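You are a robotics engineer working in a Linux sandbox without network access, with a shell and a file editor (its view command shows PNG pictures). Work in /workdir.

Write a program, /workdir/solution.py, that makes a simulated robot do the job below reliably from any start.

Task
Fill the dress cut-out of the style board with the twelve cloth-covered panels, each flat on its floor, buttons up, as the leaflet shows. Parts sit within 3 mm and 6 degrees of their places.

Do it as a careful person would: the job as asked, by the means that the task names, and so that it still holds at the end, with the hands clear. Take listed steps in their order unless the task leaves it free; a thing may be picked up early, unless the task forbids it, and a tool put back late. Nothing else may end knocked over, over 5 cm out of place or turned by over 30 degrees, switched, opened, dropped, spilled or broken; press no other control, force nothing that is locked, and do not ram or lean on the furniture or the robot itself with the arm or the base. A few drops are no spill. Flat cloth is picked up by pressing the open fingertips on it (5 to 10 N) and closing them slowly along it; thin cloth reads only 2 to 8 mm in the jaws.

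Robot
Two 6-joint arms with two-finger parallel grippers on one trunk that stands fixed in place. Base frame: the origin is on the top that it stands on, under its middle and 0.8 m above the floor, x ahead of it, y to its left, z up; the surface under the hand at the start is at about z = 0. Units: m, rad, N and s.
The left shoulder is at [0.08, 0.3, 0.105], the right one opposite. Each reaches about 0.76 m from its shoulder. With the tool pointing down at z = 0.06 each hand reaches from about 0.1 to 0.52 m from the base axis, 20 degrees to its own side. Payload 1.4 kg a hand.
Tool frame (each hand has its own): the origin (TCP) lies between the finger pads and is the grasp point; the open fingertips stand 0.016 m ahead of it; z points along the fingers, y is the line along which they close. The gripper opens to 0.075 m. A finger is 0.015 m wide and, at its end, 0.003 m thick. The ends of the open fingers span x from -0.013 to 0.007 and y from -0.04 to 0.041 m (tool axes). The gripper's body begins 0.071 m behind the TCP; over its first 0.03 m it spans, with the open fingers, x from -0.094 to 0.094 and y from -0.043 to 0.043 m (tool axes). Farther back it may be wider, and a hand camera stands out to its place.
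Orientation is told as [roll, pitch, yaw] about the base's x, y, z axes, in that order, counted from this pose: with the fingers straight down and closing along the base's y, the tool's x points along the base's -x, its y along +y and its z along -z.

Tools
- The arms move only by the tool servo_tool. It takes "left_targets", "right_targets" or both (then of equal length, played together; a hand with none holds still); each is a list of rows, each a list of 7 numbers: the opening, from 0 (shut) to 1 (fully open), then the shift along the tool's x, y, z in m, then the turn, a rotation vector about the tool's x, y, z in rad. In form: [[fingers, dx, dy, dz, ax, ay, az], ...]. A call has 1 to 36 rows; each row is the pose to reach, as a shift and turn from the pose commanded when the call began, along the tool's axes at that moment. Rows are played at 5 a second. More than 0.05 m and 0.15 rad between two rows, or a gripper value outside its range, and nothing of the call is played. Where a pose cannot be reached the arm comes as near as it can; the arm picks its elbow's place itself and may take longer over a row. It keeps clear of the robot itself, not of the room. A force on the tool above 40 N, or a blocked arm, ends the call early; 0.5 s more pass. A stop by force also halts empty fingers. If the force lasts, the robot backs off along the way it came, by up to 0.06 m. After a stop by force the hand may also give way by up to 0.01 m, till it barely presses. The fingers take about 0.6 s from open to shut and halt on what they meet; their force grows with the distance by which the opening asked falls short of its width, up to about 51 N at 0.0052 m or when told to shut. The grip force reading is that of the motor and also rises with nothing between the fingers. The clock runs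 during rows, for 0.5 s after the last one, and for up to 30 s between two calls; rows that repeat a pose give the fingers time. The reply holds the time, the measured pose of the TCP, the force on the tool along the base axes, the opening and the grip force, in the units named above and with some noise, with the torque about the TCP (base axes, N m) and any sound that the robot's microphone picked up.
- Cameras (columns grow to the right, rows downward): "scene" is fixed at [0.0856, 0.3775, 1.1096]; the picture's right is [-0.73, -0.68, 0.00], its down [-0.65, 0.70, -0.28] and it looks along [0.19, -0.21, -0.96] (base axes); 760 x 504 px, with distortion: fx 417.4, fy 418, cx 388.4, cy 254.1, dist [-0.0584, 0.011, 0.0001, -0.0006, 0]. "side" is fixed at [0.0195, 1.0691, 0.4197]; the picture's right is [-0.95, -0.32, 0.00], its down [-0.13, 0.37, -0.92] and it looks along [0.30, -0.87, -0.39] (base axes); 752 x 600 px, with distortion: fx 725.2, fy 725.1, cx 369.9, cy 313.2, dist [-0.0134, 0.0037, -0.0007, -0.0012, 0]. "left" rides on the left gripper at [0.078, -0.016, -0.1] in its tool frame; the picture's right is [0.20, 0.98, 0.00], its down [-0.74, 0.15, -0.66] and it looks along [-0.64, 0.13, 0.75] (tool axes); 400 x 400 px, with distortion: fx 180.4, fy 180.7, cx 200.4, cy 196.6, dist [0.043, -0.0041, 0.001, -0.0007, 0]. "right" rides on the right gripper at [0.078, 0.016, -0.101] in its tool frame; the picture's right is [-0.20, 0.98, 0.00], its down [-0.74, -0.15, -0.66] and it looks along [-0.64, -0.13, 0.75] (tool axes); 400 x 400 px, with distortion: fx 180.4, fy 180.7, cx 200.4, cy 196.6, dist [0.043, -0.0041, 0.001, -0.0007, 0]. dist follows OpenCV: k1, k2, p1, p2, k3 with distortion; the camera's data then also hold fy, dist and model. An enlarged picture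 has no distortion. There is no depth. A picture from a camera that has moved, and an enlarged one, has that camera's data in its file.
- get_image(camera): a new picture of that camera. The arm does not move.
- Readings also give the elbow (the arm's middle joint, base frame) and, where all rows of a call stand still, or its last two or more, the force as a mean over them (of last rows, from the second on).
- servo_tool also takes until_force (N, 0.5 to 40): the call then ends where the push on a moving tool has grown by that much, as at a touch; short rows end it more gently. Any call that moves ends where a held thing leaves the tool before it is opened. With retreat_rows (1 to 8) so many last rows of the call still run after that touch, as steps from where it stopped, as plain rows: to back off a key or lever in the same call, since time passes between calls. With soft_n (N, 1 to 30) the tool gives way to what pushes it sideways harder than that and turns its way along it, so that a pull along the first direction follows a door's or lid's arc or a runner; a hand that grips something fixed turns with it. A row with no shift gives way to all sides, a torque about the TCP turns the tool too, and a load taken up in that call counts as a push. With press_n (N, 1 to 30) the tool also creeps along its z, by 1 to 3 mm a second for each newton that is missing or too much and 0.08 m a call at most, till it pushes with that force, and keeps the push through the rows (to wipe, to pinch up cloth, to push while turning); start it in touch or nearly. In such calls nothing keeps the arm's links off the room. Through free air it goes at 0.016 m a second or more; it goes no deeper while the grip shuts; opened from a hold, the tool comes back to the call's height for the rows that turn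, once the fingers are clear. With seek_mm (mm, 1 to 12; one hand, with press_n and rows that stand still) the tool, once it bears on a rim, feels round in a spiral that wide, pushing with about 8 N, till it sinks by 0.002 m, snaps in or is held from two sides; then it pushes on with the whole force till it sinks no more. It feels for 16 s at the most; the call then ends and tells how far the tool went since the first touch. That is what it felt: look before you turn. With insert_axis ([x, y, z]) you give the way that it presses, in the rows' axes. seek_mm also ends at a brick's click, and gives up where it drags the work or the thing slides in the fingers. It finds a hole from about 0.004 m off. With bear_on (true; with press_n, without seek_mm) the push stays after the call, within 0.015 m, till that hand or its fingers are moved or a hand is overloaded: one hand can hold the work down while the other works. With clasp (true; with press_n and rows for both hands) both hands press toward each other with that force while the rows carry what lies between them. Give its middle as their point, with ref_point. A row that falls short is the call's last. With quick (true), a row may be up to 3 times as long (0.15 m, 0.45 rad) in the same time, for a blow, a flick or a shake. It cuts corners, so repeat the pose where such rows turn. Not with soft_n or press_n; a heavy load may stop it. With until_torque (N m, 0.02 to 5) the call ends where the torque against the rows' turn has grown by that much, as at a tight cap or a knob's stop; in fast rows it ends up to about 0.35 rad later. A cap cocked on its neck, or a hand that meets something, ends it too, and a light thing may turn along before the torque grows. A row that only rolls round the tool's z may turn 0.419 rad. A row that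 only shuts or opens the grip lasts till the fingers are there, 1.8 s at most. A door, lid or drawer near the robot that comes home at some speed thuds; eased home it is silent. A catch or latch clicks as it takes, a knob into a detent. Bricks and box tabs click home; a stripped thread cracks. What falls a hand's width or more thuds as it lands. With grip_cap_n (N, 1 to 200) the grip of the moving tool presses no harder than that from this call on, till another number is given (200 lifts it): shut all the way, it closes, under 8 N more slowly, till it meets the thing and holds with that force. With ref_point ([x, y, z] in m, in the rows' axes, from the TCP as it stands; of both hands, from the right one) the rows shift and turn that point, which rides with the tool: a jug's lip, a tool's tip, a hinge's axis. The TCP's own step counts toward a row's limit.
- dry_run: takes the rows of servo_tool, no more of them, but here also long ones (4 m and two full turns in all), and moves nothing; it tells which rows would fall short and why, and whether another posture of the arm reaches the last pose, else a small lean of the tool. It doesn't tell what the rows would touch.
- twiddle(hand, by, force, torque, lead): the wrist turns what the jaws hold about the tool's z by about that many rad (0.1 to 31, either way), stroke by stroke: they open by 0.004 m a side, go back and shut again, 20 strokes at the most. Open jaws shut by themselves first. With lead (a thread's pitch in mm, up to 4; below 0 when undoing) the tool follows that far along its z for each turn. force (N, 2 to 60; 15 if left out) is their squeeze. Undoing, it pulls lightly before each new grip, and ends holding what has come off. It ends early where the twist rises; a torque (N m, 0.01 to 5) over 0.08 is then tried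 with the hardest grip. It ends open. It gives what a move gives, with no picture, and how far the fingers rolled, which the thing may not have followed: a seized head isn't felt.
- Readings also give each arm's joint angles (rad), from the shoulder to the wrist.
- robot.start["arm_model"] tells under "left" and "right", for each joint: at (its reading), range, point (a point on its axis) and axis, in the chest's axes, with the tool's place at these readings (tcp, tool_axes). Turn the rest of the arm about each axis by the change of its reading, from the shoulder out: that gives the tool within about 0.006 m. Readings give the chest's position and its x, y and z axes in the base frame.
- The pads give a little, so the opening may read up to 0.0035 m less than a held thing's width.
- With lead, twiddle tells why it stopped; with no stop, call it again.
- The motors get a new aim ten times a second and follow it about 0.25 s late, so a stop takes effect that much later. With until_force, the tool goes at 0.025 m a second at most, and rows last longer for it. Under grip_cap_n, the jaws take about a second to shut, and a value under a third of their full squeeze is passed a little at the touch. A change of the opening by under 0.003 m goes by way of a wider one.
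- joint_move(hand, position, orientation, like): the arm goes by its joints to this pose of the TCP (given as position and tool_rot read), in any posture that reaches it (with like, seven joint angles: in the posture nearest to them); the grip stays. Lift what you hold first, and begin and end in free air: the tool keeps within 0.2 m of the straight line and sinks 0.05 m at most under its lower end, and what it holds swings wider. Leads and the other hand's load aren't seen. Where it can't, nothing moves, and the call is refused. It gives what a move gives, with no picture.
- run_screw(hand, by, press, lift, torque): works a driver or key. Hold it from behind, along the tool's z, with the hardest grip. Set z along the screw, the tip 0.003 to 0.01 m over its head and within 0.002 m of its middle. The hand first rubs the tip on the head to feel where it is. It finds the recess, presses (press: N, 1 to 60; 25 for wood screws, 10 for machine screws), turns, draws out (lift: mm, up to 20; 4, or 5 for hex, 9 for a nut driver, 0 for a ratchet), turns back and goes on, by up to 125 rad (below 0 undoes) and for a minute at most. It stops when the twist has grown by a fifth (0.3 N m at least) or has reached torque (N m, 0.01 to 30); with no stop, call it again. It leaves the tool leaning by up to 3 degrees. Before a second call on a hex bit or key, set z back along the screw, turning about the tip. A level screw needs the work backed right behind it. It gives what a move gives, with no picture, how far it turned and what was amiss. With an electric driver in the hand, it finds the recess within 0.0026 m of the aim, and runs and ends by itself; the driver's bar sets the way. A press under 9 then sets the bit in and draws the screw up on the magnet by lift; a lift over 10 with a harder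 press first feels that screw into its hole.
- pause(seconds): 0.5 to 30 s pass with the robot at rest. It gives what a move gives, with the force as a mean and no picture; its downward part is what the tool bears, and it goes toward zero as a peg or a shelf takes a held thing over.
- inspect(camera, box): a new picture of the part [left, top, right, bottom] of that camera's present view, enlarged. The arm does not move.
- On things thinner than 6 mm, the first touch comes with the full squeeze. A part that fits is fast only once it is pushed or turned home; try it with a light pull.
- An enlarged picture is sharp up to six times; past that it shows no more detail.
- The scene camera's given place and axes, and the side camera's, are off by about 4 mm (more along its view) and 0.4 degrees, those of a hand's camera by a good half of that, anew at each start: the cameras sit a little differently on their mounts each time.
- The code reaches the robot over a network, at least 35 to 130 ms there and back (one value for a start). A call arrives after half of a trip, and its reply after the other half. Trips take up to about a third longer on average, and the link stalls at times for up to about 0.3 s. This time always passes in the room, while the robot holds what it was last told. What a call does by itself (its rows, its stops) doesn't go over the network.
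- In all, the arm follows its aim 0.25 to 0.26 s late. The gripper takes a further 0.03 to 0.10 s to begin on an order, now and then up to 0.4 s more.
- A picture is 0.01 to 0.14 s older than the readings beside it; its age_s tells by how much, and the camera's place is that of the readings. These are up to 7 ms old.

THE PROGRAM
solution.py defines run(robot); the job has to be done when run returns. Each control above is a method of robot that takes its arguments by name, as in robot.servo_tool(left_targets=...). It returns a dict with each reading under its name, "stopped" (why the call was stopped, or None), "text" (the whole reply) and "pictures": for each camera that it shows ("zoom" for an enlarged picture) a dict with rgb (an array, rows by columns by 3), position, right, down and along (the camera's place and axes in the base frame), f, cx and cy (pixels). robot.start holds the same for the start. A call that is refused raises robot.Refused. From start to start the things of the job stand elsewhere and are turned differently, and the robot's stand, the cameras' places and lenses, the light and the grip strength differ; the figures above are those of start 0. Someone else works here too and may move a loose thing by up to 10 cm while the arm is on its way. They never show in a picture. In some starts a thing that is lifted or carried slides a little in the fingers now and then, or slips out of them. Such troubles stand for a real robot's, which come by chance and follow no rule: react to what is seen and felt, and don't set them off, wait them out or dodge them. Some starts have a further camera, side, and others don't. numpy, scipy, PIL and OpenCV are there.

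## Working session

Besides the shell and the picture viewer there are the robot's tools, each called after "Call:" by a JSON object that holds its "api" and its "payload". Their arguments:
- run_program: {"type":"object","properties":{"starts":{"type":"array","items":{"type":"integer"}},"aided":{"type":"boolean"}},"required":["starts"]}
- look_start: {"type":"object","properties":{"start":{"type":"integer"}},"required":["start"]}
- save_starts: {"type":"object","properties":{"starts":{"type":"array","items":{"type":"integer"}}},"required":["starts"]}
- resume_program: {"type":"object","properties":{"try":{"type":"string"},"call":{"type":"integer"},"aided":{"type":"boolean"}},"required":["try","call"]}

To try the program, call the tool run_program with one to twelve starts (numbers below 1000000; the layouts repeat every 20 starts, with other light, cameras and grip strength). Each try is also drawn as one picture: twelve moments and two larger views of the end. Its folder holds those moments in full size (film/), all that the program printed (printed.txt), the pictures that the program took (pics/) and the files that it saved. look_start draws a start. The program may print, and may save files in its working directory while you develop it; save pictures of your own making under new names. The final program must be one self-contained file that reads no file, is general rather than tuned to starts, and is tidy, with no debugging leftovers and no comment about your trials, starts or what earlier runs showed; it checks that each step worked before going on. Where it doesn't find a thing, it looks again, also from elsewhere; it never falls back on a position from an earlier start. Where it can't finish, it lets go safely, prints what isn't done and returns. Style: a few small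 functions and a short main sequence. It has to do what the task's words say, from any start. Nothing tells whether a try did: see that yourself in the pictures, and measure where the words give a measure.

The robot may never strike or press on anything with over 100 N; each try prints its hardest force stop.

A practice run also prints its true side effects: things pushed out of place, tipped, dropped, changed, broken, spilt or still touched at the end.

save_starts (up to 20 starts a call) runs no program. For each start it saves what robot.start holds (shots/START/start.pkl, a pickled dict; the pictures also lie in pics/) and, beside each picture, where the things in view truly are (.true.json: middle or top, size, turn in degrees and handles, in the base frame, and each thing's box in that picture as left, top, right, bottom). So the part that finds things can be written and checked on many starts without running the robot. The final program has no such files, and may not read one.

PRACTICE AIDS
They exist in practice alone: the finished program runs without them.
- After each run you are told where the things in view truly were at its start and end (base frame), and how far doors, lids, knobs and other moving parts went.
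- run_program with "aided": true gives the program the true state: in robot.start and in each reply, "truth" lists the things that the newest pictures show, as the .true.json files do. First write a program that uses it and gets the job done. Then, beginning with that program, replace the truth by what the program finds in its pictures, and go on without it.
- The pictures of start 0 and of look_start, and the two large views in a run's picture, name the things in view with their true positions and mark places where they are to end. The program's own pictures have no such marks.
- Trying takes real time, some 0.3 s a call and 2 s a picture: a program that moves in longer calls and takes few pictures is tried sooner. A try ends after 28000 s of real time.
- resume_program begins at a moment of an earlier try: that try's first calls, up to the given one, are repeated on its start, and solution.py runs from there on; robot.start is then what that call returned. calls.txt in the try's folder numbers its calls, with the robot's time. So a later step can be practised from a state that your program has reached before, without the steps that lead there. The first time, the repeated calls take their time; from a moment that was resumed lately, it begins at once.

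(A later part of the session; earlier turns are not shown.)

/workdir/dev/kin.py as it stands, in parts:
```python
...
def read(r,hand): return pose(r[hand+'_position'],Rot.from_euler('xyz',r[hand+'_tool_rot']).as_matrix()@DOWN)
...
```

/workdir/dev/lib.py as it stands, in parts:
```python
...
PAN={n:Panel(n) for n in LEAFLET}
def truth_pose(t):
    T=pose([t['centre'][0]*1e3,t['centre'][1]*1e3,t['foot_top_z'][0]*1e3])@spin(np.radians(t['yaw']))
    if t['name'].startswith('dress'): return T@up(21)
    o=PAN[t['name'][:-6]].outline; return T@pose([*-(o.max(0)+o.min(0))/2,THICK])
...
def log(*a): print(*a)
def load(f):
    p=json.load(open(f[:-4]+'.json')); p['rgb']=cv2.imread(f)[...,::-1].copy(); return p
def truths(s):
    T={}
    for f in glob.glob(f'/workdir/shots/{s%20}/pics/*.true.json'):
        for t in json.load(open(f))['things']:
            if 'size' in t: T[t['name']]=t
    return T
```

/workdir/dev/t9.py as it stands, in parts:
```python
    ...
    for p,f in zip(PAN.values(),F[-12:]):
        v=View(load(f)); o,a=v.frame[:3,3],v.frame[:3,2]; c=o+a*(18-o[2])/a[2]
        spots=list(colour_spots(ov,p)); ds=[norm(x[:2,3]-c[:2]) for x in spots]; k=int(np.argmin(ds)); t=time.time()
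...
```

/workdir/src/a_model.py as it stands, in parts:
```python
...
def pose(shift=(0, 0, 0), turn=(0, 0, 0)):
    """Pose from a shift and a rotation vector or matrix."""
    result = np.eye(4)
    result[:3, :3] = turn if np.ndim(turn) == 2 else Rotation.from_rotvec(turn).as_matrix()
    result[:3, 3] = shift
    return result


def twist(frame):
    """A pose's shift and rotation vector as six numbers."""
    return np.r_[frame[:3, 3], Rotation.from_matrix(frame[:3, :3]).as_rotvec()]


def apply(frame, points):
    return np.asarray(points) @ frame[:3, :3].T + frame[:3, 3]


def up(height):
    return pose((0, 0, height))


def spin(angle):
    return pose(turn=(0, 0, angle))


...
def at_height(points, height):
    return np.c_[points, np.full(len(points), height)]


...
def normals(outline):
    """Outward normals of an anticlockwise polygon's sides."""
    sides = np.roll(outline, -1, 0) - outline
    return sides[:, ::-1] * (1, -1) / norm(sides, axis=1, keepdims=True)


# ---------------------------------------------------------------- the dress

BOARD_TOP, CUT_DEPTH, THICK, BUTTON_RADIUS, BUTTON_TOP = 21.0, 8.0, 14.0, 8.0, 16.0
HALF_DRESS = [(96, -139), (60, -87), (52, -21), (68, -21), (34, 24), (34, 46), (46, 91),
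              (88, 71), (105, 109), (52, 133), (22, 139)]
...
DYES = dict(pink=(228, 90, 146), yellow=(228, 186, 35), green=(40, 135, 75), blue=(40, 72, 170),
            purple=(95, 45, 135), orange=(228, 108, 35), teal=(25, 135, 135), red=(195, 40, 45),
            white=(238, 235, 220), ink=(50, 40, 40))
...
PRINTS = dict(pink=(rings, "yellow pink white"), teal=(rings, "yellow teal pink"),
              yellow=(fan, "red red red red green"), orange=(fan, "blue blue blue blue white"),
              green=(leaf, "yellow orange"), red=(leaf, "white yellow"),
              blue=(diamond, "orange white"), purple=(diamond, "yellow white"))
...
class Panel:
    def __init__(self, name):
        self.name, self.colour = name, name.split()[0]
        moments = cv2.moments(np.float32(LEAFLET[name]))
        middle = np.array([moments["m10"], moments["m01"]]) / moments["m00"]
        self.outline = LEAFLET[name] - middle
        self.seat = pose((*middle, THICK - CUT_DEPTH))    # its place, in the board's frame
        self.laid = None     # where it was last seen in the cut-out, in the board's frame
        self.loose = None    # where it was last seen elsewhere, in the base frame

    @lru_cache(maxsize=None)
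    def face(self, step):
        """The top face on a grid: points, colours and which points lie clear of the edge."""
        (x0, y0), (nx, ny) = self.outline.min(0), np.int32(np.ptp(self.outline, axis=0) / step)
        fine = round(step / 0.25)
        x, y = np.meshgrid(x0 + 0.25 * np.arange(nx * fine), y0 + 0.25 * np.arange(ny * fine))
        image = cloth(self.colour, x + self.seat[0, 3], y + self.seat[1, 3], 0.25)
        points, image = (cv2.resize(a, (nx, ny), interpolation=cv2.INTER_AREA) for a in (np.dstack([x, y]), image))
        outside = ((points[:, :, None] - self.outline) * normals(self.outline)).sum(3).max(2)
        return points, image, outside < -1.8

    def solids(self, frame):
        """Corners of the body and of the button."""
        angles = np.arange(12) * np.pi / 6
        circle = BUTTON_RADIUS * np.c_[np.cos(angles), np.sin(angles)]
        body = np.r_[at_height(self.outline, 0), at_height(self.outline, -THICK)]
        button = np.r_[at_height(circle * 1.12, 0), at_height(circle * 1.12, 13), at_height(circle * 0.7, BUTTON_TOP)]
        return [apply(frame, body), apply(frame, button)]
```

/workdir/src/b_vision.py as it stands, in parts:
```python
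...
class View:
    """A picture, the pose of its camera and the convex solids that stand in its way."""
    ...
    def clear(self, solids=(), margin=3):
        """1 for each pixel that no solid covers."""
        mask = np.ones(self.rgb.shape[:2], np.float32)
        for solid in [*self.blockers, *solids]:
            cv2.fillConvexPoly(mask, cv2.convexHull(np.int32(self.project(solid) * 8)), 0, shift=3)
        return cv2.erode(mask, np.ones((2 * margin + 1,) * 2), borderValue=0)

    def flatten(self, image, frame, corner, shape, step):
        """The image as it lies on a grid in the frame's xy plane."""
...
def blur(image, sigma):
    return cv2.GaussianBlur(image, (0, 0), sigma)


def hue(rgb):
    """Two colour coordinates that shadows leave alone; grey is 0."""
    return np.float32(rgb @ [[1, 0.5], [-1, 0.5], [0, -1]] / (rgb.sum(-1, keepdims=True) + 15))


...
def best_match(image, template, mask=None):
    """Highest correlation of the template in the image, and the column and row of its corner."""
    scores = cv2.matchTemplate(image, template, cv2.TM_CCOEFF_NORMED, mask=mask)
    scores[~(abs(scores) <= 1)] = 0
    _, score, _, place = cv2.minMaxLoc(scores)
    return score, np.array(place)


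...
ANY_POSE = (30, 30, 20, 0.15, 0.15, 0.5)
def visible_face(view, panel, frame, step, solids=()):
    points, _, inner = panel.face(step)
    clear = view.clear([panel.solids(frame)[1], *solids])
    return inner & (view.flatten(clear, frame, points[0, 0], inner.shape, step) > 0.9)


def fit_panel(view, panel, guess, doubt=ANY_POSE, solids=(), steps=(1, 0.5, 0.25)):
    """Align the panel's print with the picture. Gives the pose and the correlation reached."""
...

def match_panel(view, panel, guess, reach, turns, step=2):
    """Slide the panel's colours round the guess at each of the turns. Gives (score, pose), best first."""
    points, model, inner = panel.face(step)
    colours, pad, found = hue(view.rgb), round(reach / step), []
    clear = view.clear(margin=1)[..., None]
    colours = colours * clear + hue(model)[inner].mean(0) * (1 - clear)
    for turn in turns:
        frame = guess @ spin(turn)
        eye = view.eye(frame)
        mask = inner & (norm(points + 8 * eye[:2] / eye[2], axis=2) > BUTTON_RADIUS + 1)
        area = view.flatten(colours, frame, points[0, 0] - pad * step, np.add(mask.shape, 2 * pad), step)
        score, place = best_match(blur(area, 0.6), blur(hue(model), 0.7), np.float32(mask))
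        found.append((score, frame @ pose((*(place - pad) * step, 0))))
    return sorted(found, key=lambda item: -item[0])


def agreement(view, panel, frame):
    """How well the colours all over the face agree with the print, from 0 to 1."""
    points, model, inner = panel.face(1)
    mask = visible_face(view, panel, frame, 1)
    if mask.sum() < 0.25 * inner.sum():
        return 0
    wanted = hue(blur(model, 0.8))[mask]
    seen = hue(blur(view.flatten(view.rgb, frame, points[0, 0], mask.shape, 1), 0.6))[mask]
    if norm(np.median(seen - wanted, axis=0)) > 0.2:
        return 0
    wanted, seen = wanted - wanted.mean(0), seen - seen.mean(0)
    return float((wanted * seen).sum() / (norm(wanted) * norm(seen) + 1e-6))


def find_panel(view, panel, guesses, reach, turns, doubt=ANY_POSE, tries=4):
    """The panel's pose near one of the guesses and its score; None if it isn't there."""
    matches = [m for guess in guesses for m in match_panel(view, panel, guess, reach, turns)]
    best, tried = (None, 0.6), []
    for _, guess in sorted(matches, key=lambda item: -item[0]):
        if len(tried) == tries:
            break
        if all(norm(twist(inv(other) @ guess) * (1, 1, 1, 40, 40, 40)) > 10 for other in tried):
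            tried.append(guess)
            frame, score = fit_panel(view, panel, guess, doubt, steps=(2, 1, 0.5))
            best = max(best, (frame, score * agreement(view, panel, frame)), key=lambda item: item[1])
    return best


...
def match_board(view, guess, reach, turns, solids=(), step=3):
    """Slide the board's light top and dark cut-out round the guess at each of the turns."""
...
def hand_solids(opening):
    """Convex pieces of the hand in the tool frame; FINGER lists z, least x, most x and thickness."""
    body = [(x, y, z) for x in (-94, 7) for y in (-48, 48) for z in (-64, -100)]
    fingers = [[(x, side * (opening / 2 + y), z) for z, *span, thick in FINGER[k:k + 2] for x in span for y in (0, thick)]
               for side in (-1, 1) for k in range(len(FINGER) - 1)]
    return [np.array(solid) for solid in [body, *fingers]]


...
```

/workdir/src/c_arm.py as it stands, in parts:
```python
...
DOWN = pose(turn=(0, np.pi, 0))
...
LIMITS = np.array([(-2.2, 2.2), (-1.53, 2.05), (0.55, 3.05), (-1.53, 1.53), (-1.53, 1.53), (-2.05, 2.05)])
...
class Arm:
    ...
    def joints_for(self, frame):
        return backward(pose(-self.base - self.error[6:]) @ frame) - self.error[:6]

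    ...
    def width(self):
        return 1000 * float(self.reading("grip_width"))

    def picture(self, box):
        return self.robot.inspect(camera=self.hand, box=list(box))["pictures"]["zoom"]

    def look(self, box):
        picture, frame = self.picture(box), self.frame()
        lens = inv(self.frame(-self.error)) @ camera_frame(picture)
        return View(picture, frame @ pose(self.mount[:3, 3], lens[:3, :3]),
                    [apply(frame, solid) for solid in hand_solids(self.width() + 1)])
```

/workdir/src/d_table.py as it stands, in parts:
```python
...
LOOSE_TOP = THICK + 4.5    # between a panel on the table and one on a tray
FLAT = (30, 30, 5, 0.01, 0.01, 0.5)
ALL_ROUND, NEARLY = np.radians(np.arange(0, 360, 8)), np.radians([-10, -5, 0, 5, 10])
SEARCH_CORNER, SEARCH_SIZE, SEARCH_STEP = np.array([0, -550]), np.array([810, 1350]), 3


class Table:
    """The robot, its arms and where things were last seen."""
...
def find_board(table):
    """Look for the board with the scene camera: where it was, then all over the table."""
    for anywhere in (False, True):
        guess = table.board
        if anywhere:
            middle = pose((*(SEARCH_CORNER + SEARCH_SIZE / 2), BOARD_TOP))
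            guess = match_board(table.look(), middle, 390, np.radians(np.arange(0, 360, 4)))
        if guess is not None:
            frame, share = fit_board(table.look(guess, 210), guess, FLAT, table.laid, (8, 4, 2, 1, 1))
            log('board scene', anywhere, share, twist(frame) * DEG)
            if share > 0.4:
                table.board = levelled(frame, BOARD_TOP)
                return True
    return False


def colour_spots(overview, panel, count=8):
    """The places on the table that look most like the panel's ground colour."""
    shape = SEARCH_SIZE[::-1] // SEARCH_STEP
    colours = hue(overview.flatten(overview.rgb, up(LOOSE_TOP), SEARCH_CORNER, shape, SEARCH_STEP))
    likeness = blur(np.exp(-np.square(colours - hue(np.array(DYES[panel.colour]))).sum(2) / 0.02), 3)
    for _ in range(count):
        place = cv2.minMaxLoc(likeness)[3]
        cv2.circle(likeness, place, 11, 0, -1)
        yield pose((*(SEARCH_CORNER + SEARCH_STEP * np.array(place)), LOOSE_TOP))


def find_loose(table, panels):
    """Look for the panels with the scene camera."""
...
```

View /workdir/pics/a.png

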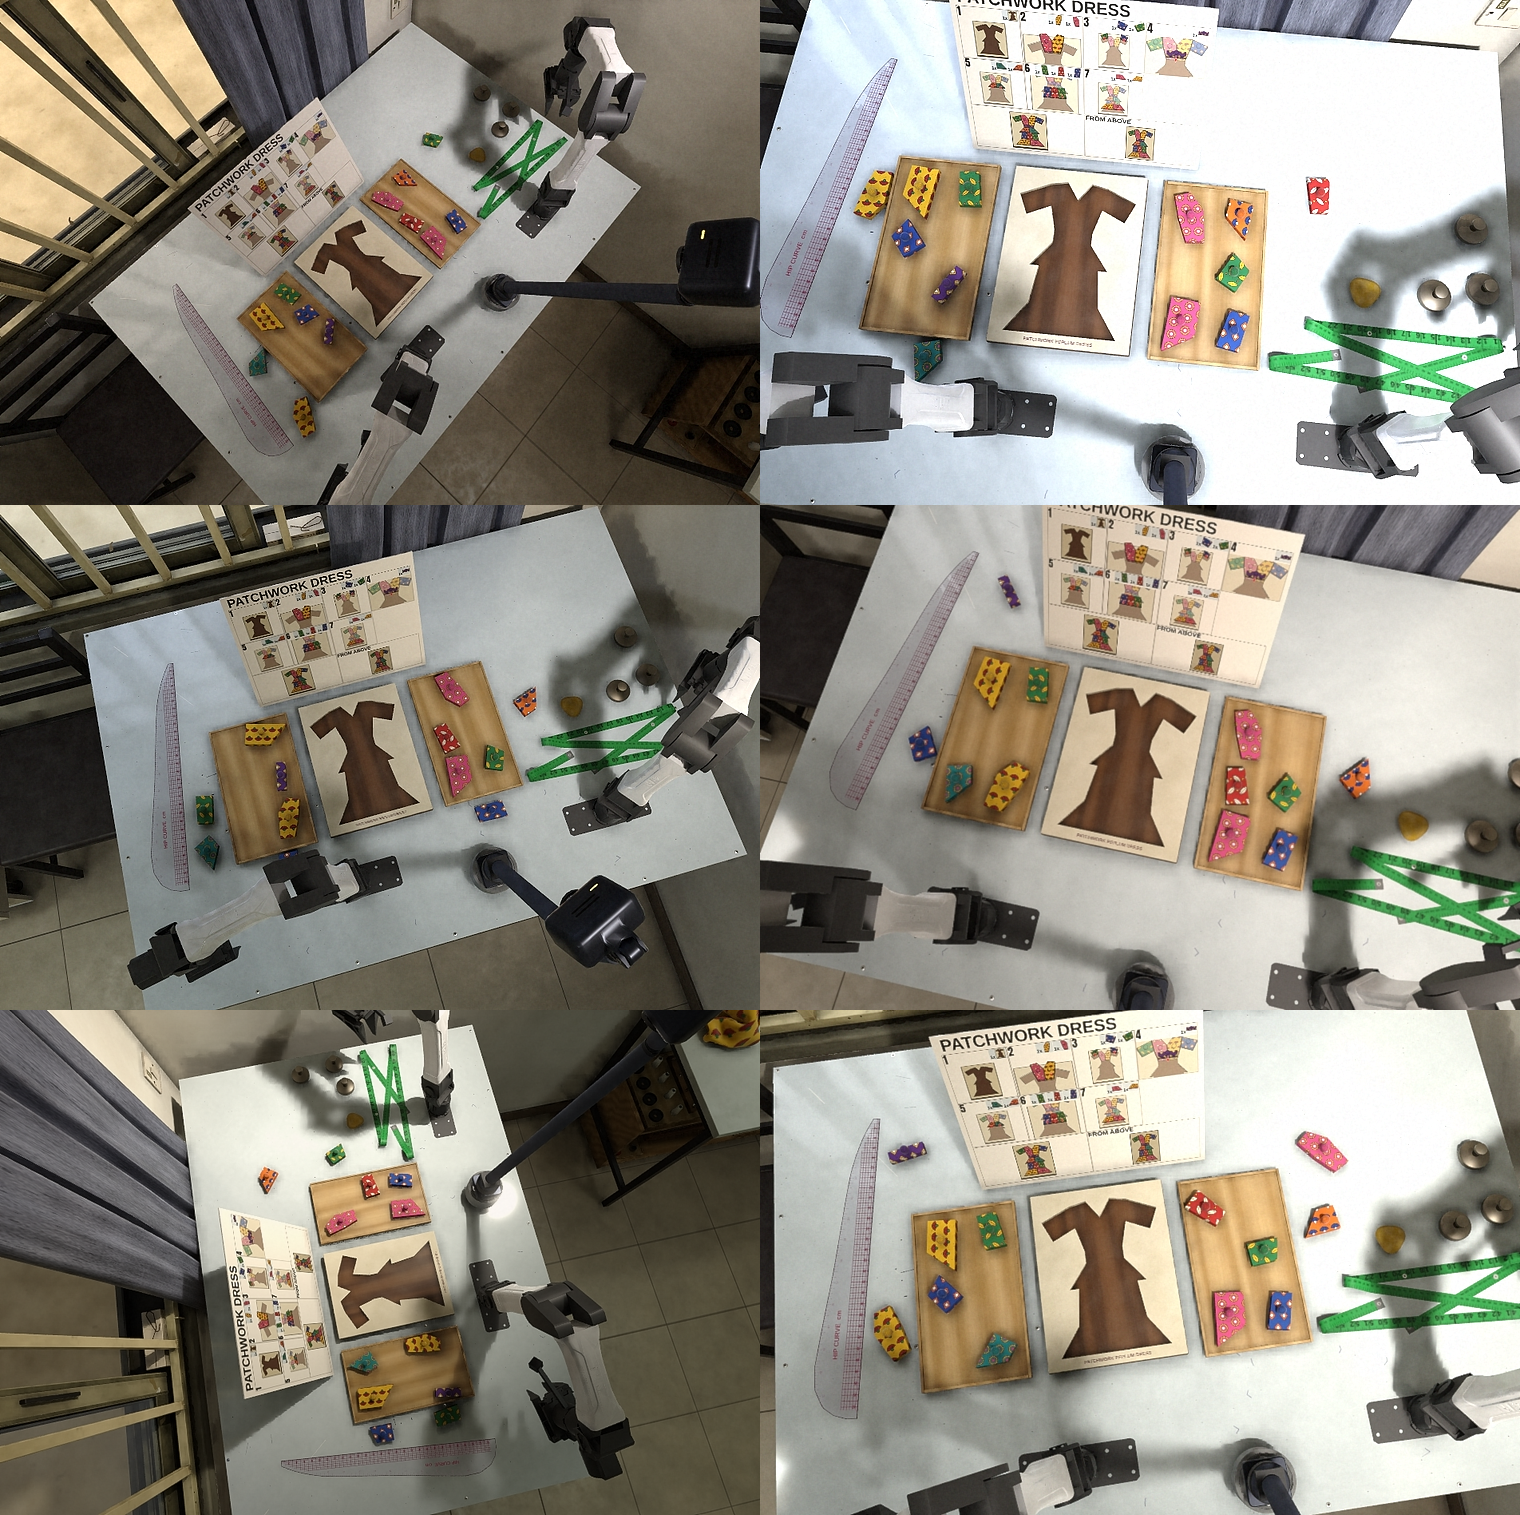

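```bash
cd /workdir; python3 - <<'E'
s=open('src/b_vision.py').read()
old=s[s.index('def agreement'):s.index('def find_panel')]
new='''def agreement(view, panel, frame):
    """How well the colours agree with the print all over the face and end at its outline, from 0 to 1."""
    points, model, inner = panel.face(1)
    mask = visible_face(view, panel, frame, 1)
    if mask.sum() < 0.25 * inner.sum():
        return 0
    wanted = hue(blur(model, 0.8))[mask]
    seen = hue(blur(view.flatten(view.rgb, frame, points[0, 0], mask.shape, 1), 0.6))[mask]
    if norm(np.median(seen - wanted, axis=0)) > 0.2:
        return 0
    around = view.clear(panel.solids(frame), 1) > view.clear(panel.solids(frame), 6)
    spill = np.sum(norm(hue(view.rgb[around]) - np.median(seen, 0), axis=1) < 0.12) / (around.sum() + 1)
    wanted, seen = wanted - wanted.mean(0), seen - seen.mean(0)
    return float((wanted * seen).sum() / (norm(wanted) * norm(seen) + 1e-6)) * (1 - min(spill, 0.15))


'''
open('src/b_vision.py','w').write(s.replace(old,new))
s=open('src/c_arm.py').read()
old=s[s.index('    def look(self, box)'):]
new='''    def look(self, box):
        frame = self.frame()
        return View(self.picture(box), frame @ self.mount, [apply(frame, solid) for solid in hand_solids(self.width())])
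'''
open('src/c_arm.py','w').write(s.replace(old,new))
E
sed -i 's/o,a=v.frame\[:3,3\],v.frame\[:3,2\]/o,a=v.frame[:3,3],v.frame[:3,:3]@inv(v.lens)@(380,252,1)/; s/^sheet.*//; s/R.append(\[k,ds\[k\],sc,wrong,twin.*/R.append([k,ds[k],sc,wrong,twin,e[5]])/' dev/t9.py; python3 dev/t9.py
```

```text
runs/011_start0
[[  1.     2.     0.     0.     0.     0.     0.     2.     2.     1.     1.     0.  ]
 [ 11.82   7.45 225.62  11.08  13.44  21.54   8.71  16.29 635.54  22.88   8.22   3.95]
 [  0.92   0.97   0.6    0.99   0.99   0.98   0.99   0.98   0.6    0.96   0.98   0.92]
 [  0.56   0.17   0.     0.41   0.42   0.42   0.59   0.84   0.     0.39   0.18   0.56]
 [  0.27   0.18   0.     0.29   0.     0.     0.     0.47   0.     0.     0.3    0.32]
 [  0.16  -0.29    nan   0.56  -0.46   0.16   0.67   0.17    nan   0.23   0.2    0.14]]
runs/011_start15
[[  0.     0.     2.     0.     0.     0.     0.     1.     2.     0.     1.     1.  ]
 [  6.     2.05 173.63   3.35   8.87  13.5   12.35  15.96 638.5   18.41  12.91   6.26]
 [  0.94   0.98   0.6    0.99   0.99   0.96   0.99   0.99   0.6    0.96   0.98   0.94]
 [  0.61   0.23   0.     0.43   0.46   0.36   0.57   0.84   0.     0.15   0.18   0.57]
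 [  0.24   0.15   0.03   0.3    0.     0.     0.     0.45   0.     0.     0.34   0.29]
 [  0.     0.4     nan  -0.1   -0.36  -0.01  -0.19   0.      nan  -0.16   0.04  -0.01]]
runs/011_start16
[[  0.     0.     7.     3.     1.     0.     0.     0.     7.     5.     6.     1.  ]
 [ 16.09  14.13 104.87  22.34  22.1   12.95  16.95   7.92 778.6   16.11  17.3   21.24]
 [  0.94   0.97   0.6    0.6    0.99   0.98   0.98   0.99   0.6    0.98   0.97   0.94]
 [  0.5    0.23   0.     0.     0.48   0.29   0.57   0.92   0.     0.42   0.18   0.58]
 [  0.38   0.35   0.     0.     0.     0.     0.     0.48   0.     0.     0.23   0.32]
 [  0.05  -0.25    nan    nan  -0.75   0.29  -0.39   0.18    nan  -0.13  -0.08  -0.19]]
runs/011_start2
[[  0.     0.     5.     0.     0.     0.     0.     2.     5.     1.     1.     1.  ]
 [  8.21   7.4  174.27   5.96  14.46  16.39   7.94  17.43 641.7   12.81  13.02   4.79]
 [  0.96   0.98   0.6    0.99   0.98   0.98   0.99   0.98   0.6    0.98   0.98   0.96]
 [  0.62   0.22   0.     0.48   0.49   0.21   0.5    0.85   0.     0.4    0.19   0.59]
 [  0.26   0.35   0.     0.4    0.     0.     0.     0.48   0.     0.     0.32   0.31]
 [  0.22   0.12    nan   0.62   0.63   0.66   0.14   0.22    nan   0.19   0.19   0.18]]
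runs/011_start3
[[  0.     0.     0.     0.     0.     0.     0.     1.     1.     0.     2.     1.  ]
 [ 10.55   2.53 150.81   7.25  15.74   3.87   1.1    7.23 766.81  16.43  14.5   12.17]
 [  0.9    0.95   0.6    0.98   0.98   0.97   0.98   0.97   0.6    0.94   0.97   0.9 ]
 [  0.53   0.21   0.     0.5    0.38   0.45   0.55   0.83   0.     0.36   0.17   0.53]
 [  0.21   0.23   0.01   0.4    0.     0.     0.     0.43   0.     0.     0.29   0.26]
 [ -0.07  -0.07    nan   0.1    0.24  -0.57  -0.41  -0.02    nan   0.14   0.01  -0.03]]
runs/011_start9
[[  0.     0.     2.     4.     0.     0.     0.     1.     2.     0.     1.     1.  ]
 [  7.14  18.68 183.64  15.92  15.83  11.38  16.43  12.44 651.1   11.35  18.97  12.11]
 [  0.95   0.98   0.6    0.99   0.99   0.98   0.99   0.98   0.6    0.97   0.98   0.94]
 [  0.47   0.17   0.     0.42   0.56   0.28   0.55   0.85   0.     0.19   0.19   0.59]
 [  0.29   0.18   0.     0.3    0.     0.     0.     0.46   0.     0.     0.32   0.32]
 [  0.73  -0.31    nan   0.17   1.16  -0.21   0.35   0.23    nan  -0.19   0.25   0.17]]
```

```bash
cd /workdir; cat > dev/t10.py <<'E'
from lib import *
def spots(overview,panel,mode,count=10):
    shape = SEARCH_SIZE[::-1] // SEARCH_STEP
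    colours = hue(overview.flatten(overview.rgb, up(LOOSE_TOP), SEARCH_CORNER, shape, SEARCH_STEP))
    if mode==0:
        like=lambda d,w: blur(np.exp(-np.square(colours - hue(np.array(DYES[d]))).sum(2) / w), 3)
        L=like(panel.colour,.03)*like(PRINTS[panel.colour][1].split()[0],.05)**.5
    elif mode==1:
        _,m,inner=panel.face(3); m=hue(blur(m,.5))[inner]; mean=m.mean(0); sd=np.sqrt(m.var(0).sum())
        M=blur(colours,2.5); S=np.sqrt(np.maximum(blur(colours**2,2.5)-M**2,0).sum(2))
        L=np.exp(-(np.square(M-mean).sum(2))/.05)
    else:
        d=norm(colours-hue(np.array(DYES[panel.colour])),axis=2)
        G=np.exp(-d**2/.04)
        L=blur(G*cv2.morphologyEx(np.clip(blur(norm(colours,axis=2),1.5)/.15,0,1),cv2.MORPH_ERODE,np.ones((3,3))),4)
    for _ in range(count):
        place = cv2.minMaxLoc(L)[3]
        cv2.circle(L, place, 11, 0, -1)
        yield SEARCH_CORNER + SEARCH_STEP * np.array(place)
for d in sorted(glob.glob('runs/011*')):
    F=sorted(glob.glob(d+'/pics/*zoom.png')); ov=View(load(F[-13])); R=[]
    for p,f in zip(PAN.values(),F[-12:]):
        v=View(load(f)); o,a=v.frame[:3,3],v.frame[:3,:3]@inv(v.lens)@(380,252,1); c=o+a*(18-o[2])/a[2]
        R.append([next((i for i,x in enumerate(spots(ov,p,m)) if norm(x-c[:2])<32),99) for m in range(3)])
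    print(d); print(np.array(R).T)
E
python3 dev/t10.py
```

```text
runs/011_start0
[[ 2  0  1  0  0 99  0  3  0  0  1  1]
 [ 0  2  7  0  0  1  0  1 99  0  0  1]
 [ 1  2 99  0  0  0  0  1 99  0  0  0]]
runs/011_start15
[[ 1  0  2  0  0  0  0  2  0  0  1  2]
 [ 4  0 99  0  0  0  0  1 99  0  1  2]
 [ 0  0 99  0  0  0  0  1 99  0  1  1]]
runs/011_start16
[[ 2  0  2  3  0  0  0  1  0  0  2  0]
 [ 1  0 99  5  0  0  0  0 99  0  1  5]
 [ 0  0 99  7  0  0  0  0 99  0  1  1]]
runs/011_start2
[[ 0  0  2  2  0  0  0  0  0  0  2  1]
 [ 1  0 99  0  0  0  0  1 99  0  1  0]
 [ 1  0 99  0  2  0  0  1 99  0  1  0]]
runs/011_start3
[[ 0  1  7  1  0  0  0  0  0  0  0  2]
 [ 2  3  0  0  0  2  0  1 99  0  0  0]
 [ 0  0 99  0  0  0  0  1 99  0  1  1]]
runs/011_start9
[[ 2  3  2  0  0  0  0  2  0  0  1  0]
 [ 1  0 99  0  0  2  0  1 99  0  1  1]
 [ 1  1 99  0  0  0  0  1 99  0  0  0]]
```

```bash
cd /workdir; python3 - <<'E'
s=open('dev/t10.py').read()
i=s.index('    if mode==0'); j=s.index('    for _ in range(count)')
s=s[:i]+'''    like=lambda d,w: blur(np.exp(-np.square(colours - hue(np.array(d))).sum(2) / w), 3)
    g=np.array(DYES[panel.colour]); m=np.array(DYES[PRINTS[panel.colour][1].split()[0]])
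    L=[lambda:like(g,.03)*(like(m,.05)+.01)**.5, lambda:like(g,.03)*(like(m,.03)+.005)**.7,lambda:like(g,.03)*(like(.75*m+.25*g,.02)+.005)**.5,lambda:like(g,.02)*(like(.75*m+.25*g,.02)+.01)][mode]()
'''+s[j:]
open('dev/t10.py','w').write(s.replace('range(3)','range(4)'))
E
python3 dev/t10.py
```

```text
runs/011_start0
[[ 2  0  9  0  0  0  0  3  0  0  1  1]
 [ 1  0  2  0  1  1  0  2  0  0  2  4]
 [ 1  0  1  0  0  4  0  3  0  0  2  2]
 [ 1  0  2  0  0 99  0  5  0  0  2  5]]
runs/011_start15
[[ 1  0  3  0  0  0  0  2  0  0  1  2]
 [99  0  2  0  0  0  3  2  0  0  1  7]
 [ 3  0  2  0  0  0  0  2  0  0  1  2]
 [ 4  0  2  0  0  0  2  4  0  0  1  5]]
runs/011_start16
[[2 0 2 3 0 0 0 0 0 0 2 0]
 [1 0 1 3 1 0 0 1 0 0 2 0]
 [1 0 1 3 0 0 0 1 0 0 3 0]
 [1 0 1 2 1 0 0 1 0 0 3 0]]
runs/011_start2
[[0 0 7 2 0 0 0 0 0 0 2 2]
 [8 0 2 3 5 0 0 0 0 0 2 5]
 [5 0 2 2 1 0 0 0 0 0 2 3]
 [8 0 2 4 5 0 0 0 0 0 2 5]]
runs/011_start3
[[0 1 9 0 0 0 0 1 0 0 0 2]
 [3 1 3 1 0 0 0 0 0 0 0 6]
 [3 0 2 1 0 0 0 0 0 0 2 4]
 [2 0 2 2 1 0 0 0 0 0 1 6]]
runs/011_start9
[[ 1  3  2  0  0  0  0  2  0  0  1  0]
 [99  2  2  0  4  0  0  3  0  0  1  1]
 [ 5  3  2  0  0  0  0  2  0  0  1  0]
 [ 6  3  2  0  3  0  0  3  0  0  1  1]]
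```

```bash
cd /workdir; cat > dev/t11.py <<'E'
from lib import *
def spots(overview,panel,count=24):
    shape = SEARCH_SIZE[::-1] // SEARCH_STEP
    colours = hue(overview.flatten(overview.rgb, up(LOOSE_TOP), SEARCH_CORNER, shape, SEARCH_STEP))
    L=blur(np.exp(-np.square(colours - hue(np.array(DYES[panel.colour]))).sum(2) / .04), 3)
    for _ in range(count):
        place = cv2.minMaxLoc(L)[3]
        cv2.circle(L, place, 11, 0, -1)
        yield pose((*(SEARCH_CORNER + SEARCH_STEP * np.array(place)),LOOSE_TOP))
for d in sorted(glob.glob('runs/011*')):
    F=sorted(glob.glob(d+'/pics/*zoom.png')); ov=View(load(F[-13])); R=[]; t=time.time()
    for p,f in zip(PAN.values(),F[-12:]):
        v=View(load(f)); o,a=v.frame[:3,3],v.frame[:3,:3]@inv(v.lens)@(380,252,1); c=o+a*(18-o[2])/a[2]
        M=sorted([match_panel(ov,p,s,33,np.radians(np.arange(0,360,10)))[0] for s in spots(ov,p)],key=lambda m:-m[0])
        ok=[norm(x[:2,3]-c[:2])<32 for _,x in M]
        k=ok.index(True) if True in ok else 0
        R.append([k,M[k][0]*ok[k],M[ok.index(False)][0]])
    print(d,time.time()-t); print(np.array(R).T)
E
python3 dev/t11.py
```

```text
runs/011_start0 31.07975435256958
[[0.   0.   0.   0.   0.   0.   0.   0.   0.   0.   0.   0.  ]
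 [0.53 0.55 0.72 0.83 0.83 0.68 0.79 0.88 0.   0.92 0.44 0.53]
 [0.27 0.3  0.35 0.65 0.46 0.54 0.42 0.44 0.4  0.47 0.22 0.19]]
runs/011_start15 33.04257822036743
[[0.   0.   0.   0.   0.   0.   0.   0.   0.   0.   0.   0.  ]
 [0.66 0.77 0.   0.85 0.95 0.89 0.85 0.97 0.   0.86 0.65 0.71]
 [0.4  0.46 0.36 0.7  0.51 0.58 0.5  0.54 0.3  0.46 0.32 0.23]]
runs/011_start16 30.126129388809204
[[ 0.    0.    0.   17.    0.    0.    0.    0.    0.    0.    0.    0.  ]
 [ 0.77  0.68  0.83  0.36  0.9   0.9   0.87  0.87  0.8   0.95  0.53  0.68]
 [ 0.34  0.26  0.61  0.72  0.53  0.56  0.54  0.47  0.39  0.47  0.34  0.21]]
runs/011_start2 33.87363338470459
[[0.   0.   0.   0.   0.   0.   0.   0.   0.   0.   0.   0.  ]
 [0.69 0.79 0.82 0.89 0.83 0.89 0.76 0.94 0.81 0.95 0.59 0.68]
 [0.38 0.38 0.62 0.69 0.55 0.56 0.48 0.6  0.43 0.56 0.37 0.24]]
runs/011_start3 34.17079949378967
[[0.   0.   0.   0.   0.   0.   0.   0.   0.   0.   0.   0.  ]
 [0.5  0.54 0.7  0.9  0.85 0.67 0.75 0.85 0.   0.88 0.42 0.48]
 [0.27 0.27 0.56 0.63 0.53 0.57 0.55 0.56 0.42 0.48 0.22 0.18]]
runs/011_start9 35.57371520996094
[[0.   0.   0.   0.   0.   0.   0.   0.   0.   0.   0.   0.  ]
 [0.76 0.68 0.91 0.84 0.88 0.88 0.84 0.95 0.   0.87 0.64 0.7 ]
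 [0.4  0.4  0.38 0.69 0.47 0.56 0.52 0.4  0.42 0.53 0.31 0.21]]
```

```bash
cd /workdir; cat > dev/t11.py <<'E'
from lib import *
for d in sorted(glob.glob('runs/011*')):
    F=sorted(glob.glob(d+'/pics/*zoom.png')); ov=View(load(F[-13])); R=[]; t=time.time()
    for p,f in zip(PAN.values(),F[-12:]):
        v=View(load(f)); o,a=v.frame[:3,3],v.frame[:3,:3]@inv(v.lens)@(380,252,1); c=o+a*(18-o[2])/a[2]
        M=match_panel(ov,p,pose((400,130,LOOSE_TOP)),660,np.radians(np.arange(0,360,10)),3)
        ok=[norm(x[:2,3]-c[:2])<32 for _,x in M]
        k=ok.index(True) if True in ok else 0
        R.append([k,M[k][0]*ok[k],M[ok.index(False)][0]])
    print(d,time.time()-t); print(np.array(R).T)
E
python3 dev/t11.py
```

```text
runs/011_start0 21.95099902153015
[[0.   0.   0.   0.   0.   0.   0.   0.   0.   0.   0.   0.  ]
 [0.51 0.59 0.74 0.8  0.83 0.73 0.8  0.9  0.78 0.92 0.5  0.59]
 [0.35 0.35 0.66 0.7  0.6  0.67 0.55 0.49 0.68 0.55 0.38 0.37]]
runs/011_start15 22.11616611480713
[[0.   0.   0.   0.   0.   0.   0.   0.   0.   0.   0.   0.  ]
 [0.67 0.78 0.8  0.84 0.94 0.92 0.83 0.92 0.85 0.85 0.7  0.71]
 [0.42 0.47 0.73 0.73 0.66 0.88 0.54 0.5  0.55 0.58 0.41 0.34]]
runs/011_start16 21.905750513076782
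[[0.   0.   0.   0.   0.   0.   0.   0.   0.   0.   0.   0.  ]
 [0.75 0.69 0.84 0.   0.92 0.92 0.89 0.87 0.82 0.93 0.58 0.74]
 [0.39 0.55 0.74 0.75 0.59 0.67 0.58 0.5  0.53 0.55 0.39 0.35]]
runs/011_start2 23.417178869247437
[[0.   0.   0.   0.   0.   0.   0.   0.   0.   0.   0.   0.  ]
 [0.71 0.84 0.8  0.84 0.83 0.91 0.84 0.93 0.83 0.94 0.65 0.67]
 [0.48 0.37 0.67 0.82 0.61 0.74 0.64 0.56 0.56 0.56 0.44 0.36]]
runs/011_start3 22.735228300094604
[[0.   0.   0.   0.   0.   4.   0.   0.   0.   0.   0.   0.  ]
 [0.53 0.6  0.69 0.92 0.86 0.63 0.79 0.89 0.85 0.91 0.49 0.55]
 [0.34 0.33 0.61 0.57 0.6  0.66 0.57 0.54 0.64 0.53 0.39 0.38]]
runs/011_start9 25.31197166442871
[[0.   0.   0.   1.   0.   0.   0.   0.   0.   0.   0.   0.  ]
 [0.72 0.71 0.91 0.82 0.9  0.88 0.82 0.93 0.82 0.86 0.7  0.71]
 [0.4  0.41 0.64 0.91 0.65 0.67 0.55 0.47 0.6  0.55 0.69 0.36]]
```

```bash
cd /workdir; python3 - <<'E'
s=open('src/b_vision.py').read()
old=s[s.index('def match_panel'):s.index('def agreement')]
new='''def match_panel(view, panel, guesses, reach, turns, step=2):
    """Slide the panel's colours round each guess at each of the turns. Gives the best fits, best first."""
    points, model, inner = panel.face(step)
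    clear, pad, found = view.clear(margin=1)[..., None], round(reach / step), []
    colours = hue(view.rgb) * clear + hue(model)[inner].mean(0) * (1 - clear)
    for frame in (guess @ spin(turn) for guess in guesses for turn in turns):
        eye = view.eye(frame)
        mask = inner & (norm(points + 8 * eye[:2] / eye[2], axis=2) > BUTTON_RADIUS + 1)
        area = view.flatten(colours, frame, points[0, 0] - pad * step, np.add(mask.shape, 2 * pad), step)
        score, place = best_match(blur(area, 0.6), blur(hue(model), 0.7), np.float32(mask))
        found.append((score, frame @ pose((*(place - pad) * step, 0))))
    return [frame for _, frame in sorted(found, key=lambda item: -item[0])]


def distinct(frames, count, weights):
    """The first so many poses that differ from each other by more than 10 weighted mm."""
    kept = []
    for frame in frames:
        if len(kept) < count and all(norm(twist(inv(other) @ frame) * weights) > 10 for other in kept):
            kept.append(frame)
    return kept


'''
s=s.replace(old,new)
old=s[s.index('def find_panel'):s.index('@lru_cache(maxsize=None)\ndef board_edges')]
new='''def find_panel(view, panel, guess, reach, turns, doubt=ANY_POSE):
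    """The panel's pose within reach of the guess; None if it isn't there."""
    best, least = None, 0.66
    for frame in distinct(match_panel(view, panel, [guess], reach, turns), 4, (1, 1, 1, 30, 30, 30)):
        frame, score = fit_panel(view, panel, frame, doubt, steps=(2, 1, 0.5))
        score *= agreement(view, panel, frame)
        if score > least:
            best, least = frame, score
    log('   find', panel.name, least)
    return best


'''
s=s.replace(old,new)
open('src/b_vision.py','w').write(s)
s=open('src/d_table.py').read()
s=s[:s.index('def colour_spots')]+'''def find_loose(table, overview, panel):
    """Look for a panel all over the table with the scene camera."""
    tiles = [pose((x, y, LOOSE_TOP)) for x in (200, 600) for y in (-280, 120, 520)]
    for spot in distinct(match_panel(overview, panel, tiles, 280, ALL_ROUND, 3), 6, (0.3, 0.3, 0, 0, 0, 0)):
        found = find_panel(table.look(spot), panel, spot, 36, ALL_ROUND)
        if found is not None:
            return found
    return None
'''
s=s.replace('''SEARCH_CORNER, SEARCH_SIZE, SEARCH_STEP = np.array([0, -550]), np.array([810, 1350]), 3
''','').replace('''            middle = pose((*(SEARCH_CORNER + SEARCH_SIZE / 2), BOARD_TOP))
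            guess = match_board(table.look(), middle, 390,''','''            guess = match_board(table.look(), pose((400, 120, BOARD_TOP)), 390,''').replace('np.arange(0, 360, 8)','np.arange(0, 360, 10)')
open('src/d_table.py','w').write(s)
E
cat > src/e_plan.py <<'E'

# ---------------------------------------------------------------- choosing arm and grasp

def grasp_at(tilt, azimuth):
    """The tool's pose in the frame of a panel that it holds by the button, leaning back by the tilt."""
    height = 2.5 + 5.5 * np.cos(tilt) + 7 * abs(np.sin(tilt))
    return up(height) @ spin(azimuth) @ pose(turn=(0, -tilt, 0)) @ DOWN @ up(-10.5)


TILTS = np.radians([-8, 0, 8, 16, 22, 28, 34, 39, 44, 48, 52, 56])
GRASPS = np.array([[grasp_at(tilt, azimuth) for azimuth in ALL_ROUND] for tilt in TILTS])
RESTS = [pose((x, y, THICK)) for x in (-95, 95) for y in (25, -55)]    # on the board, beside the cut-out
MAST = np.array([40, 0])


def above(tool):
    return up(35) @ tool @ up(-20)


def hand_is_clear(table, arm, tools):
    """Whether hand and camera keep off the robot's bases, the things on the table and the leaflet."""
    camera = (tools @ (*1.12 * arm.mount[:3, 3], 1))[..., :3]
    clear = camera[..., 2] > 30
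    for foot in (MAST, *(other.base[:2] for other in table.arms)):
        clear &= norm(camera[..., :2] - foot, axis=-1) > 90
    for frame, radius in [(table.board, 220)] + [(p.loose, 80) for p in table.panels if p.loose is not None]:
        clear &= (camera[..., 2] > 65) | (norm(camera[..., :2] - frame[:2, 3], axis=-1) > radius)
    for corner in (arm.mount[:3, 3] * 1.3, (-94, -45, -71), (-94, 45, -71), (-130, 0, -175)):
        x, y, z, _ = np.moveaxis(inv(table.leaflet) @ tools @ (*corner, 1), -1, 0)
        clear &= (abs(x) > 230) | (y < 0.5 * z - 10)
    return clear


def effort(table, arm, frame):
    """How awkward each grasp of a panel at this pose is; infinite where it can't be made."""
    cost = 4 * TILTS[:, None] ** 2
    for tools in (frame @ GRASPS, above(frame @ GRASPS)):
        joints = arm.joints_for(tools)
        slack = np.minimum(joints - LIMITS[:, 0], LIMITS[:, 1] - joints)
        fine = (slack.min(-1) > 0.03) & (joints[..., 0] * np.sign(arm.base[1]) > -1.2)
        cost = np.where(fine & hand_is_clear(table, arm, tools), cost + 3 * np.exp(-abs(slack) / 0.1).sum(-1), np.inf)
    return cost + joints[..., 4] ** 2 + 0.1 * joints[..., 5] ** 2


def is_free(table, panel, rest):
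    """Whether the panel can lie at this place on the board with room between it and the others."""
    places = [(p, p.laid) for p in table.panels if p.laid is not None]
    places += [(p, inv(table.board) @ p.loose) for p in table.panels if p.loose is not None and p is not panel]
    return all(gap(panel.corners(rest), other.corners(place)) > 7 for other, place in places)


def routes(table, panel, hops):
    """Ways to the seat with at most so many rests: (effort by grasp, arm, where to put the panel next)."""
    found = [(effort(table, arm, table.board @ panel.seat) + np.where(TILTS < 0.6, 8 * TILTS ** 2, np.inf)[:, None],
              arm, panel.seat) for arm in table.arms]
    if hops:
        onward = routes(table, panel, hops - 1)
        onward = {arm: np.min([cost for cost, other, _ in onward if other is arm], 0) for arm in table.arms}
        for rest in RESTS:
            unturned = {arm: effort(table, arm, table.board @ rest) for arm in table.arms}
            for k, turn in enumerate(ALL_ROUND):
                if is_free(table, panel, rest @ spin(turn)):
                    there = {arm: np.roll(cost, -k, 1) for arm, cost in unturned.items()}
                    later = 3 + min((there[arm] + onward[arm]).min() for arm in table.arms)
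                    found += [(there[arm] + later, arm, rest @ spin(turn)) for arm in table.arms]
    return found


def plan(table, panel):
    """The arm, the grasp and the place on the board for the next move of a loose panel."""
    here = {arm: effort(table, arm, panel.loose) for arm in table.arms}
    cost, arm, place = min(((cost + here[arm], arm, place) for cost, arm, place in routes(table, panel, 2)),
                           key=lambda route: route[0].min())
    if np.isinf(cost.min()):
        raise Setback("it is out of reach")
    index = np.unravel_index(cost.argmin(), cost.shape)
    log('plan', panel.name, arm.hand, 'seat' if place is panel.seat else place[:2, 3], 'tilt', round(TILTS[index[0]] * 57.3), float(cost.min()), arm.joints_for(panel.loose @ GRASPS[index]), arm.joints_for(table.board @ place @ GRASPS[index]))
    return arm, GRASPS[index], place
E
python3 - <<'E'
s=open('/workdir/src/a_model.py').read()
s=s.replace('''

# ---------------------------------------------------------------- the dress
''','''

def gap(first, second):
    """The distance between two convex polygons across a side; below 0 where they overlap."""
    return max(((b[:, None] - a) * normals(a)).sum(2).min(0).max() for a, b in ((first, second), (second, first)))


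class Setback(Exception):
    """A step didn't work."""


# ---------------------------------------------------------------- the dress
''')
s=s.replace('''    def solids(self, frame):''','''    def corners(self, frame):
        """Where the corners of the underside lie, seen from above."""
        return apply(frame, at_height(self.outline, -THICK))[:, :2]

    def solids(self, frame):''')
open('/workdir/src/a_model.py','w').write(s)
E
cat > dev/t12.py <<'E'
from lib import *
import lib
L=[]
lib.log=lambda *a:L.append(a)
rng=np.random.default_rng(int(sys.argv[1]))
for s in range(20):
    class R: start=pickle.load(open(f'shots/{s}/start.pkl','rb'))
    t=Table(R); T=truths(s); t.board=truth_pose(T['dress style board']); t.leaflet=t.board@pose((0,185,-21)); out=[]; t0=time.time()
    if int(sys.argv[1]):
        for a in t.arms:
            F=a.frame(); a.error[:6]=rng.normal(0,1,6)*[.005,.005,.02,0,0,0]+rng.uniform(-1,1,6)*[0,0,0,.08,.05,.07]; a.error[6:]=(F-a.frame())[:3,3]
    for p in t.panels:
        if p.name+' panel' in T: p.loose=truth_pose(T[p.name+' panel'])
    for p in t.panels:
        w=''
        while p.loose is not None:
            try: a,g,pl=plan(t,p)
            except Setback: w+='FAIL'+str(p.loose[:2,3]); break
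            w+=a.hand[0].upper()+str(L[-1][5])+(f'({L[-1][6]:.0f})' if L[-1][6]>12 else '')
            p.loose=None if pl is p.seat else t.board@pl
        p.laid=p.seat; out.append(w or '?')
    print(s,t.board[:2,3],' '.join(out),round(time.time()-t0,1))
E
python3 dev/t12.py 0; python3 dev/t12.py 1 | grep -E "FAIL|\("
```

```text
0 [332. 210.] L16 L8 R16L8 L0 L8 R16L0 L8 L8 L8 L8 L8 L0 4.1
1 [332. 160.] L22 L8 L22 L8 L8 R16L0 L8 L16 L8 R22 L8 L8 3.2
2 [382. 110.] R16L16 L16 R8L8 L22 L48L8 R8L8 L0 R22 L8 R16 L8 R8 3.9
3 [332. 210.] L16 L0 R16L8 L16 L8 R34L8 L8 L8 L0 L16 L8 L0 4.1
4 [332. 110.] L28 L8 R8L8 L16 L8 R8L8 L8 R22 L8 R16 L8 R8 3.7
5 [332. 210.] L16 L8 R16L0 L16 L8 R16L8 L0 L8 L8 L8 L8 L0 3.9
6 [382. 160.] L22 L16 R16L8 L16 L8 R16L8 L8 L16 L8 L16 L8 L8 3.3
7 [382. 210.] L22 L8 L16 L22L16 L0 R28L8 L0 L8 L8 R22L8 L16 L8 3.8
8 [382. 110.] R16L16 L16 R8L8 L22 L34 R8L8 L0 R22 L0 R16 L8 R8 3.8
9 [382. 210.] R22L8 L8 L16 L16 L52L8 R22L8 L0 L8 L8 L22 L16 L8 4.2
10 [382. 260.] L16 L8 R28L8 L8 L8 R44L8 L22 L8 L8 L0 L28L0 L0 3.7
11 [382. 160.] R16L8 L16 L28 L48(12)L16 L8 R16L8 L0 L16 L8 L16 L8 L8 4.3
12 [332. 210.] L16 L8 R39L8 L0 L8 R16L0 L8 L8 L8 L8 L8 L0 3.6
13 [326. 212.] L16 L0 L16 L8 L8 R16L0 L0 L8 L8 L8 L0 L0 4.2
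14 [382. 210.] L-8 L-8 L22 L16 L8 R22L0 L8 L8 L8 R22L0 L16 L8 4.1
15 [332. 210.] L16 L8 L16 L8 L8 R16L0 L0 L8 L8 R16L0 L8 L0 3.4
16 [332. 210.] R16L8 L8 L8 L0 L8 R16L0 L0 L-8 L8 L8 L8 L0 3.5
17 [382. 160.] R16L8 L8 L28 L48L16 L8 R16L8 L8 L16 L8 L16 L8 L8 3.7
18 [332.  60.] R22 L16 R8L8 L16 L0 R16 L0 R16 L8 R8 L8 R8 4.0
19 [382. 110.] R16L16 L16 R16L8 L22 L8 R28 L0 R8L8 L8 R16 L8 R8 4.4
11 [382. 160.] R16L16 L16 L28 L52(14)L22 L8 R16L8 L8 L22 L16 L16 L16 L8 3.8
```

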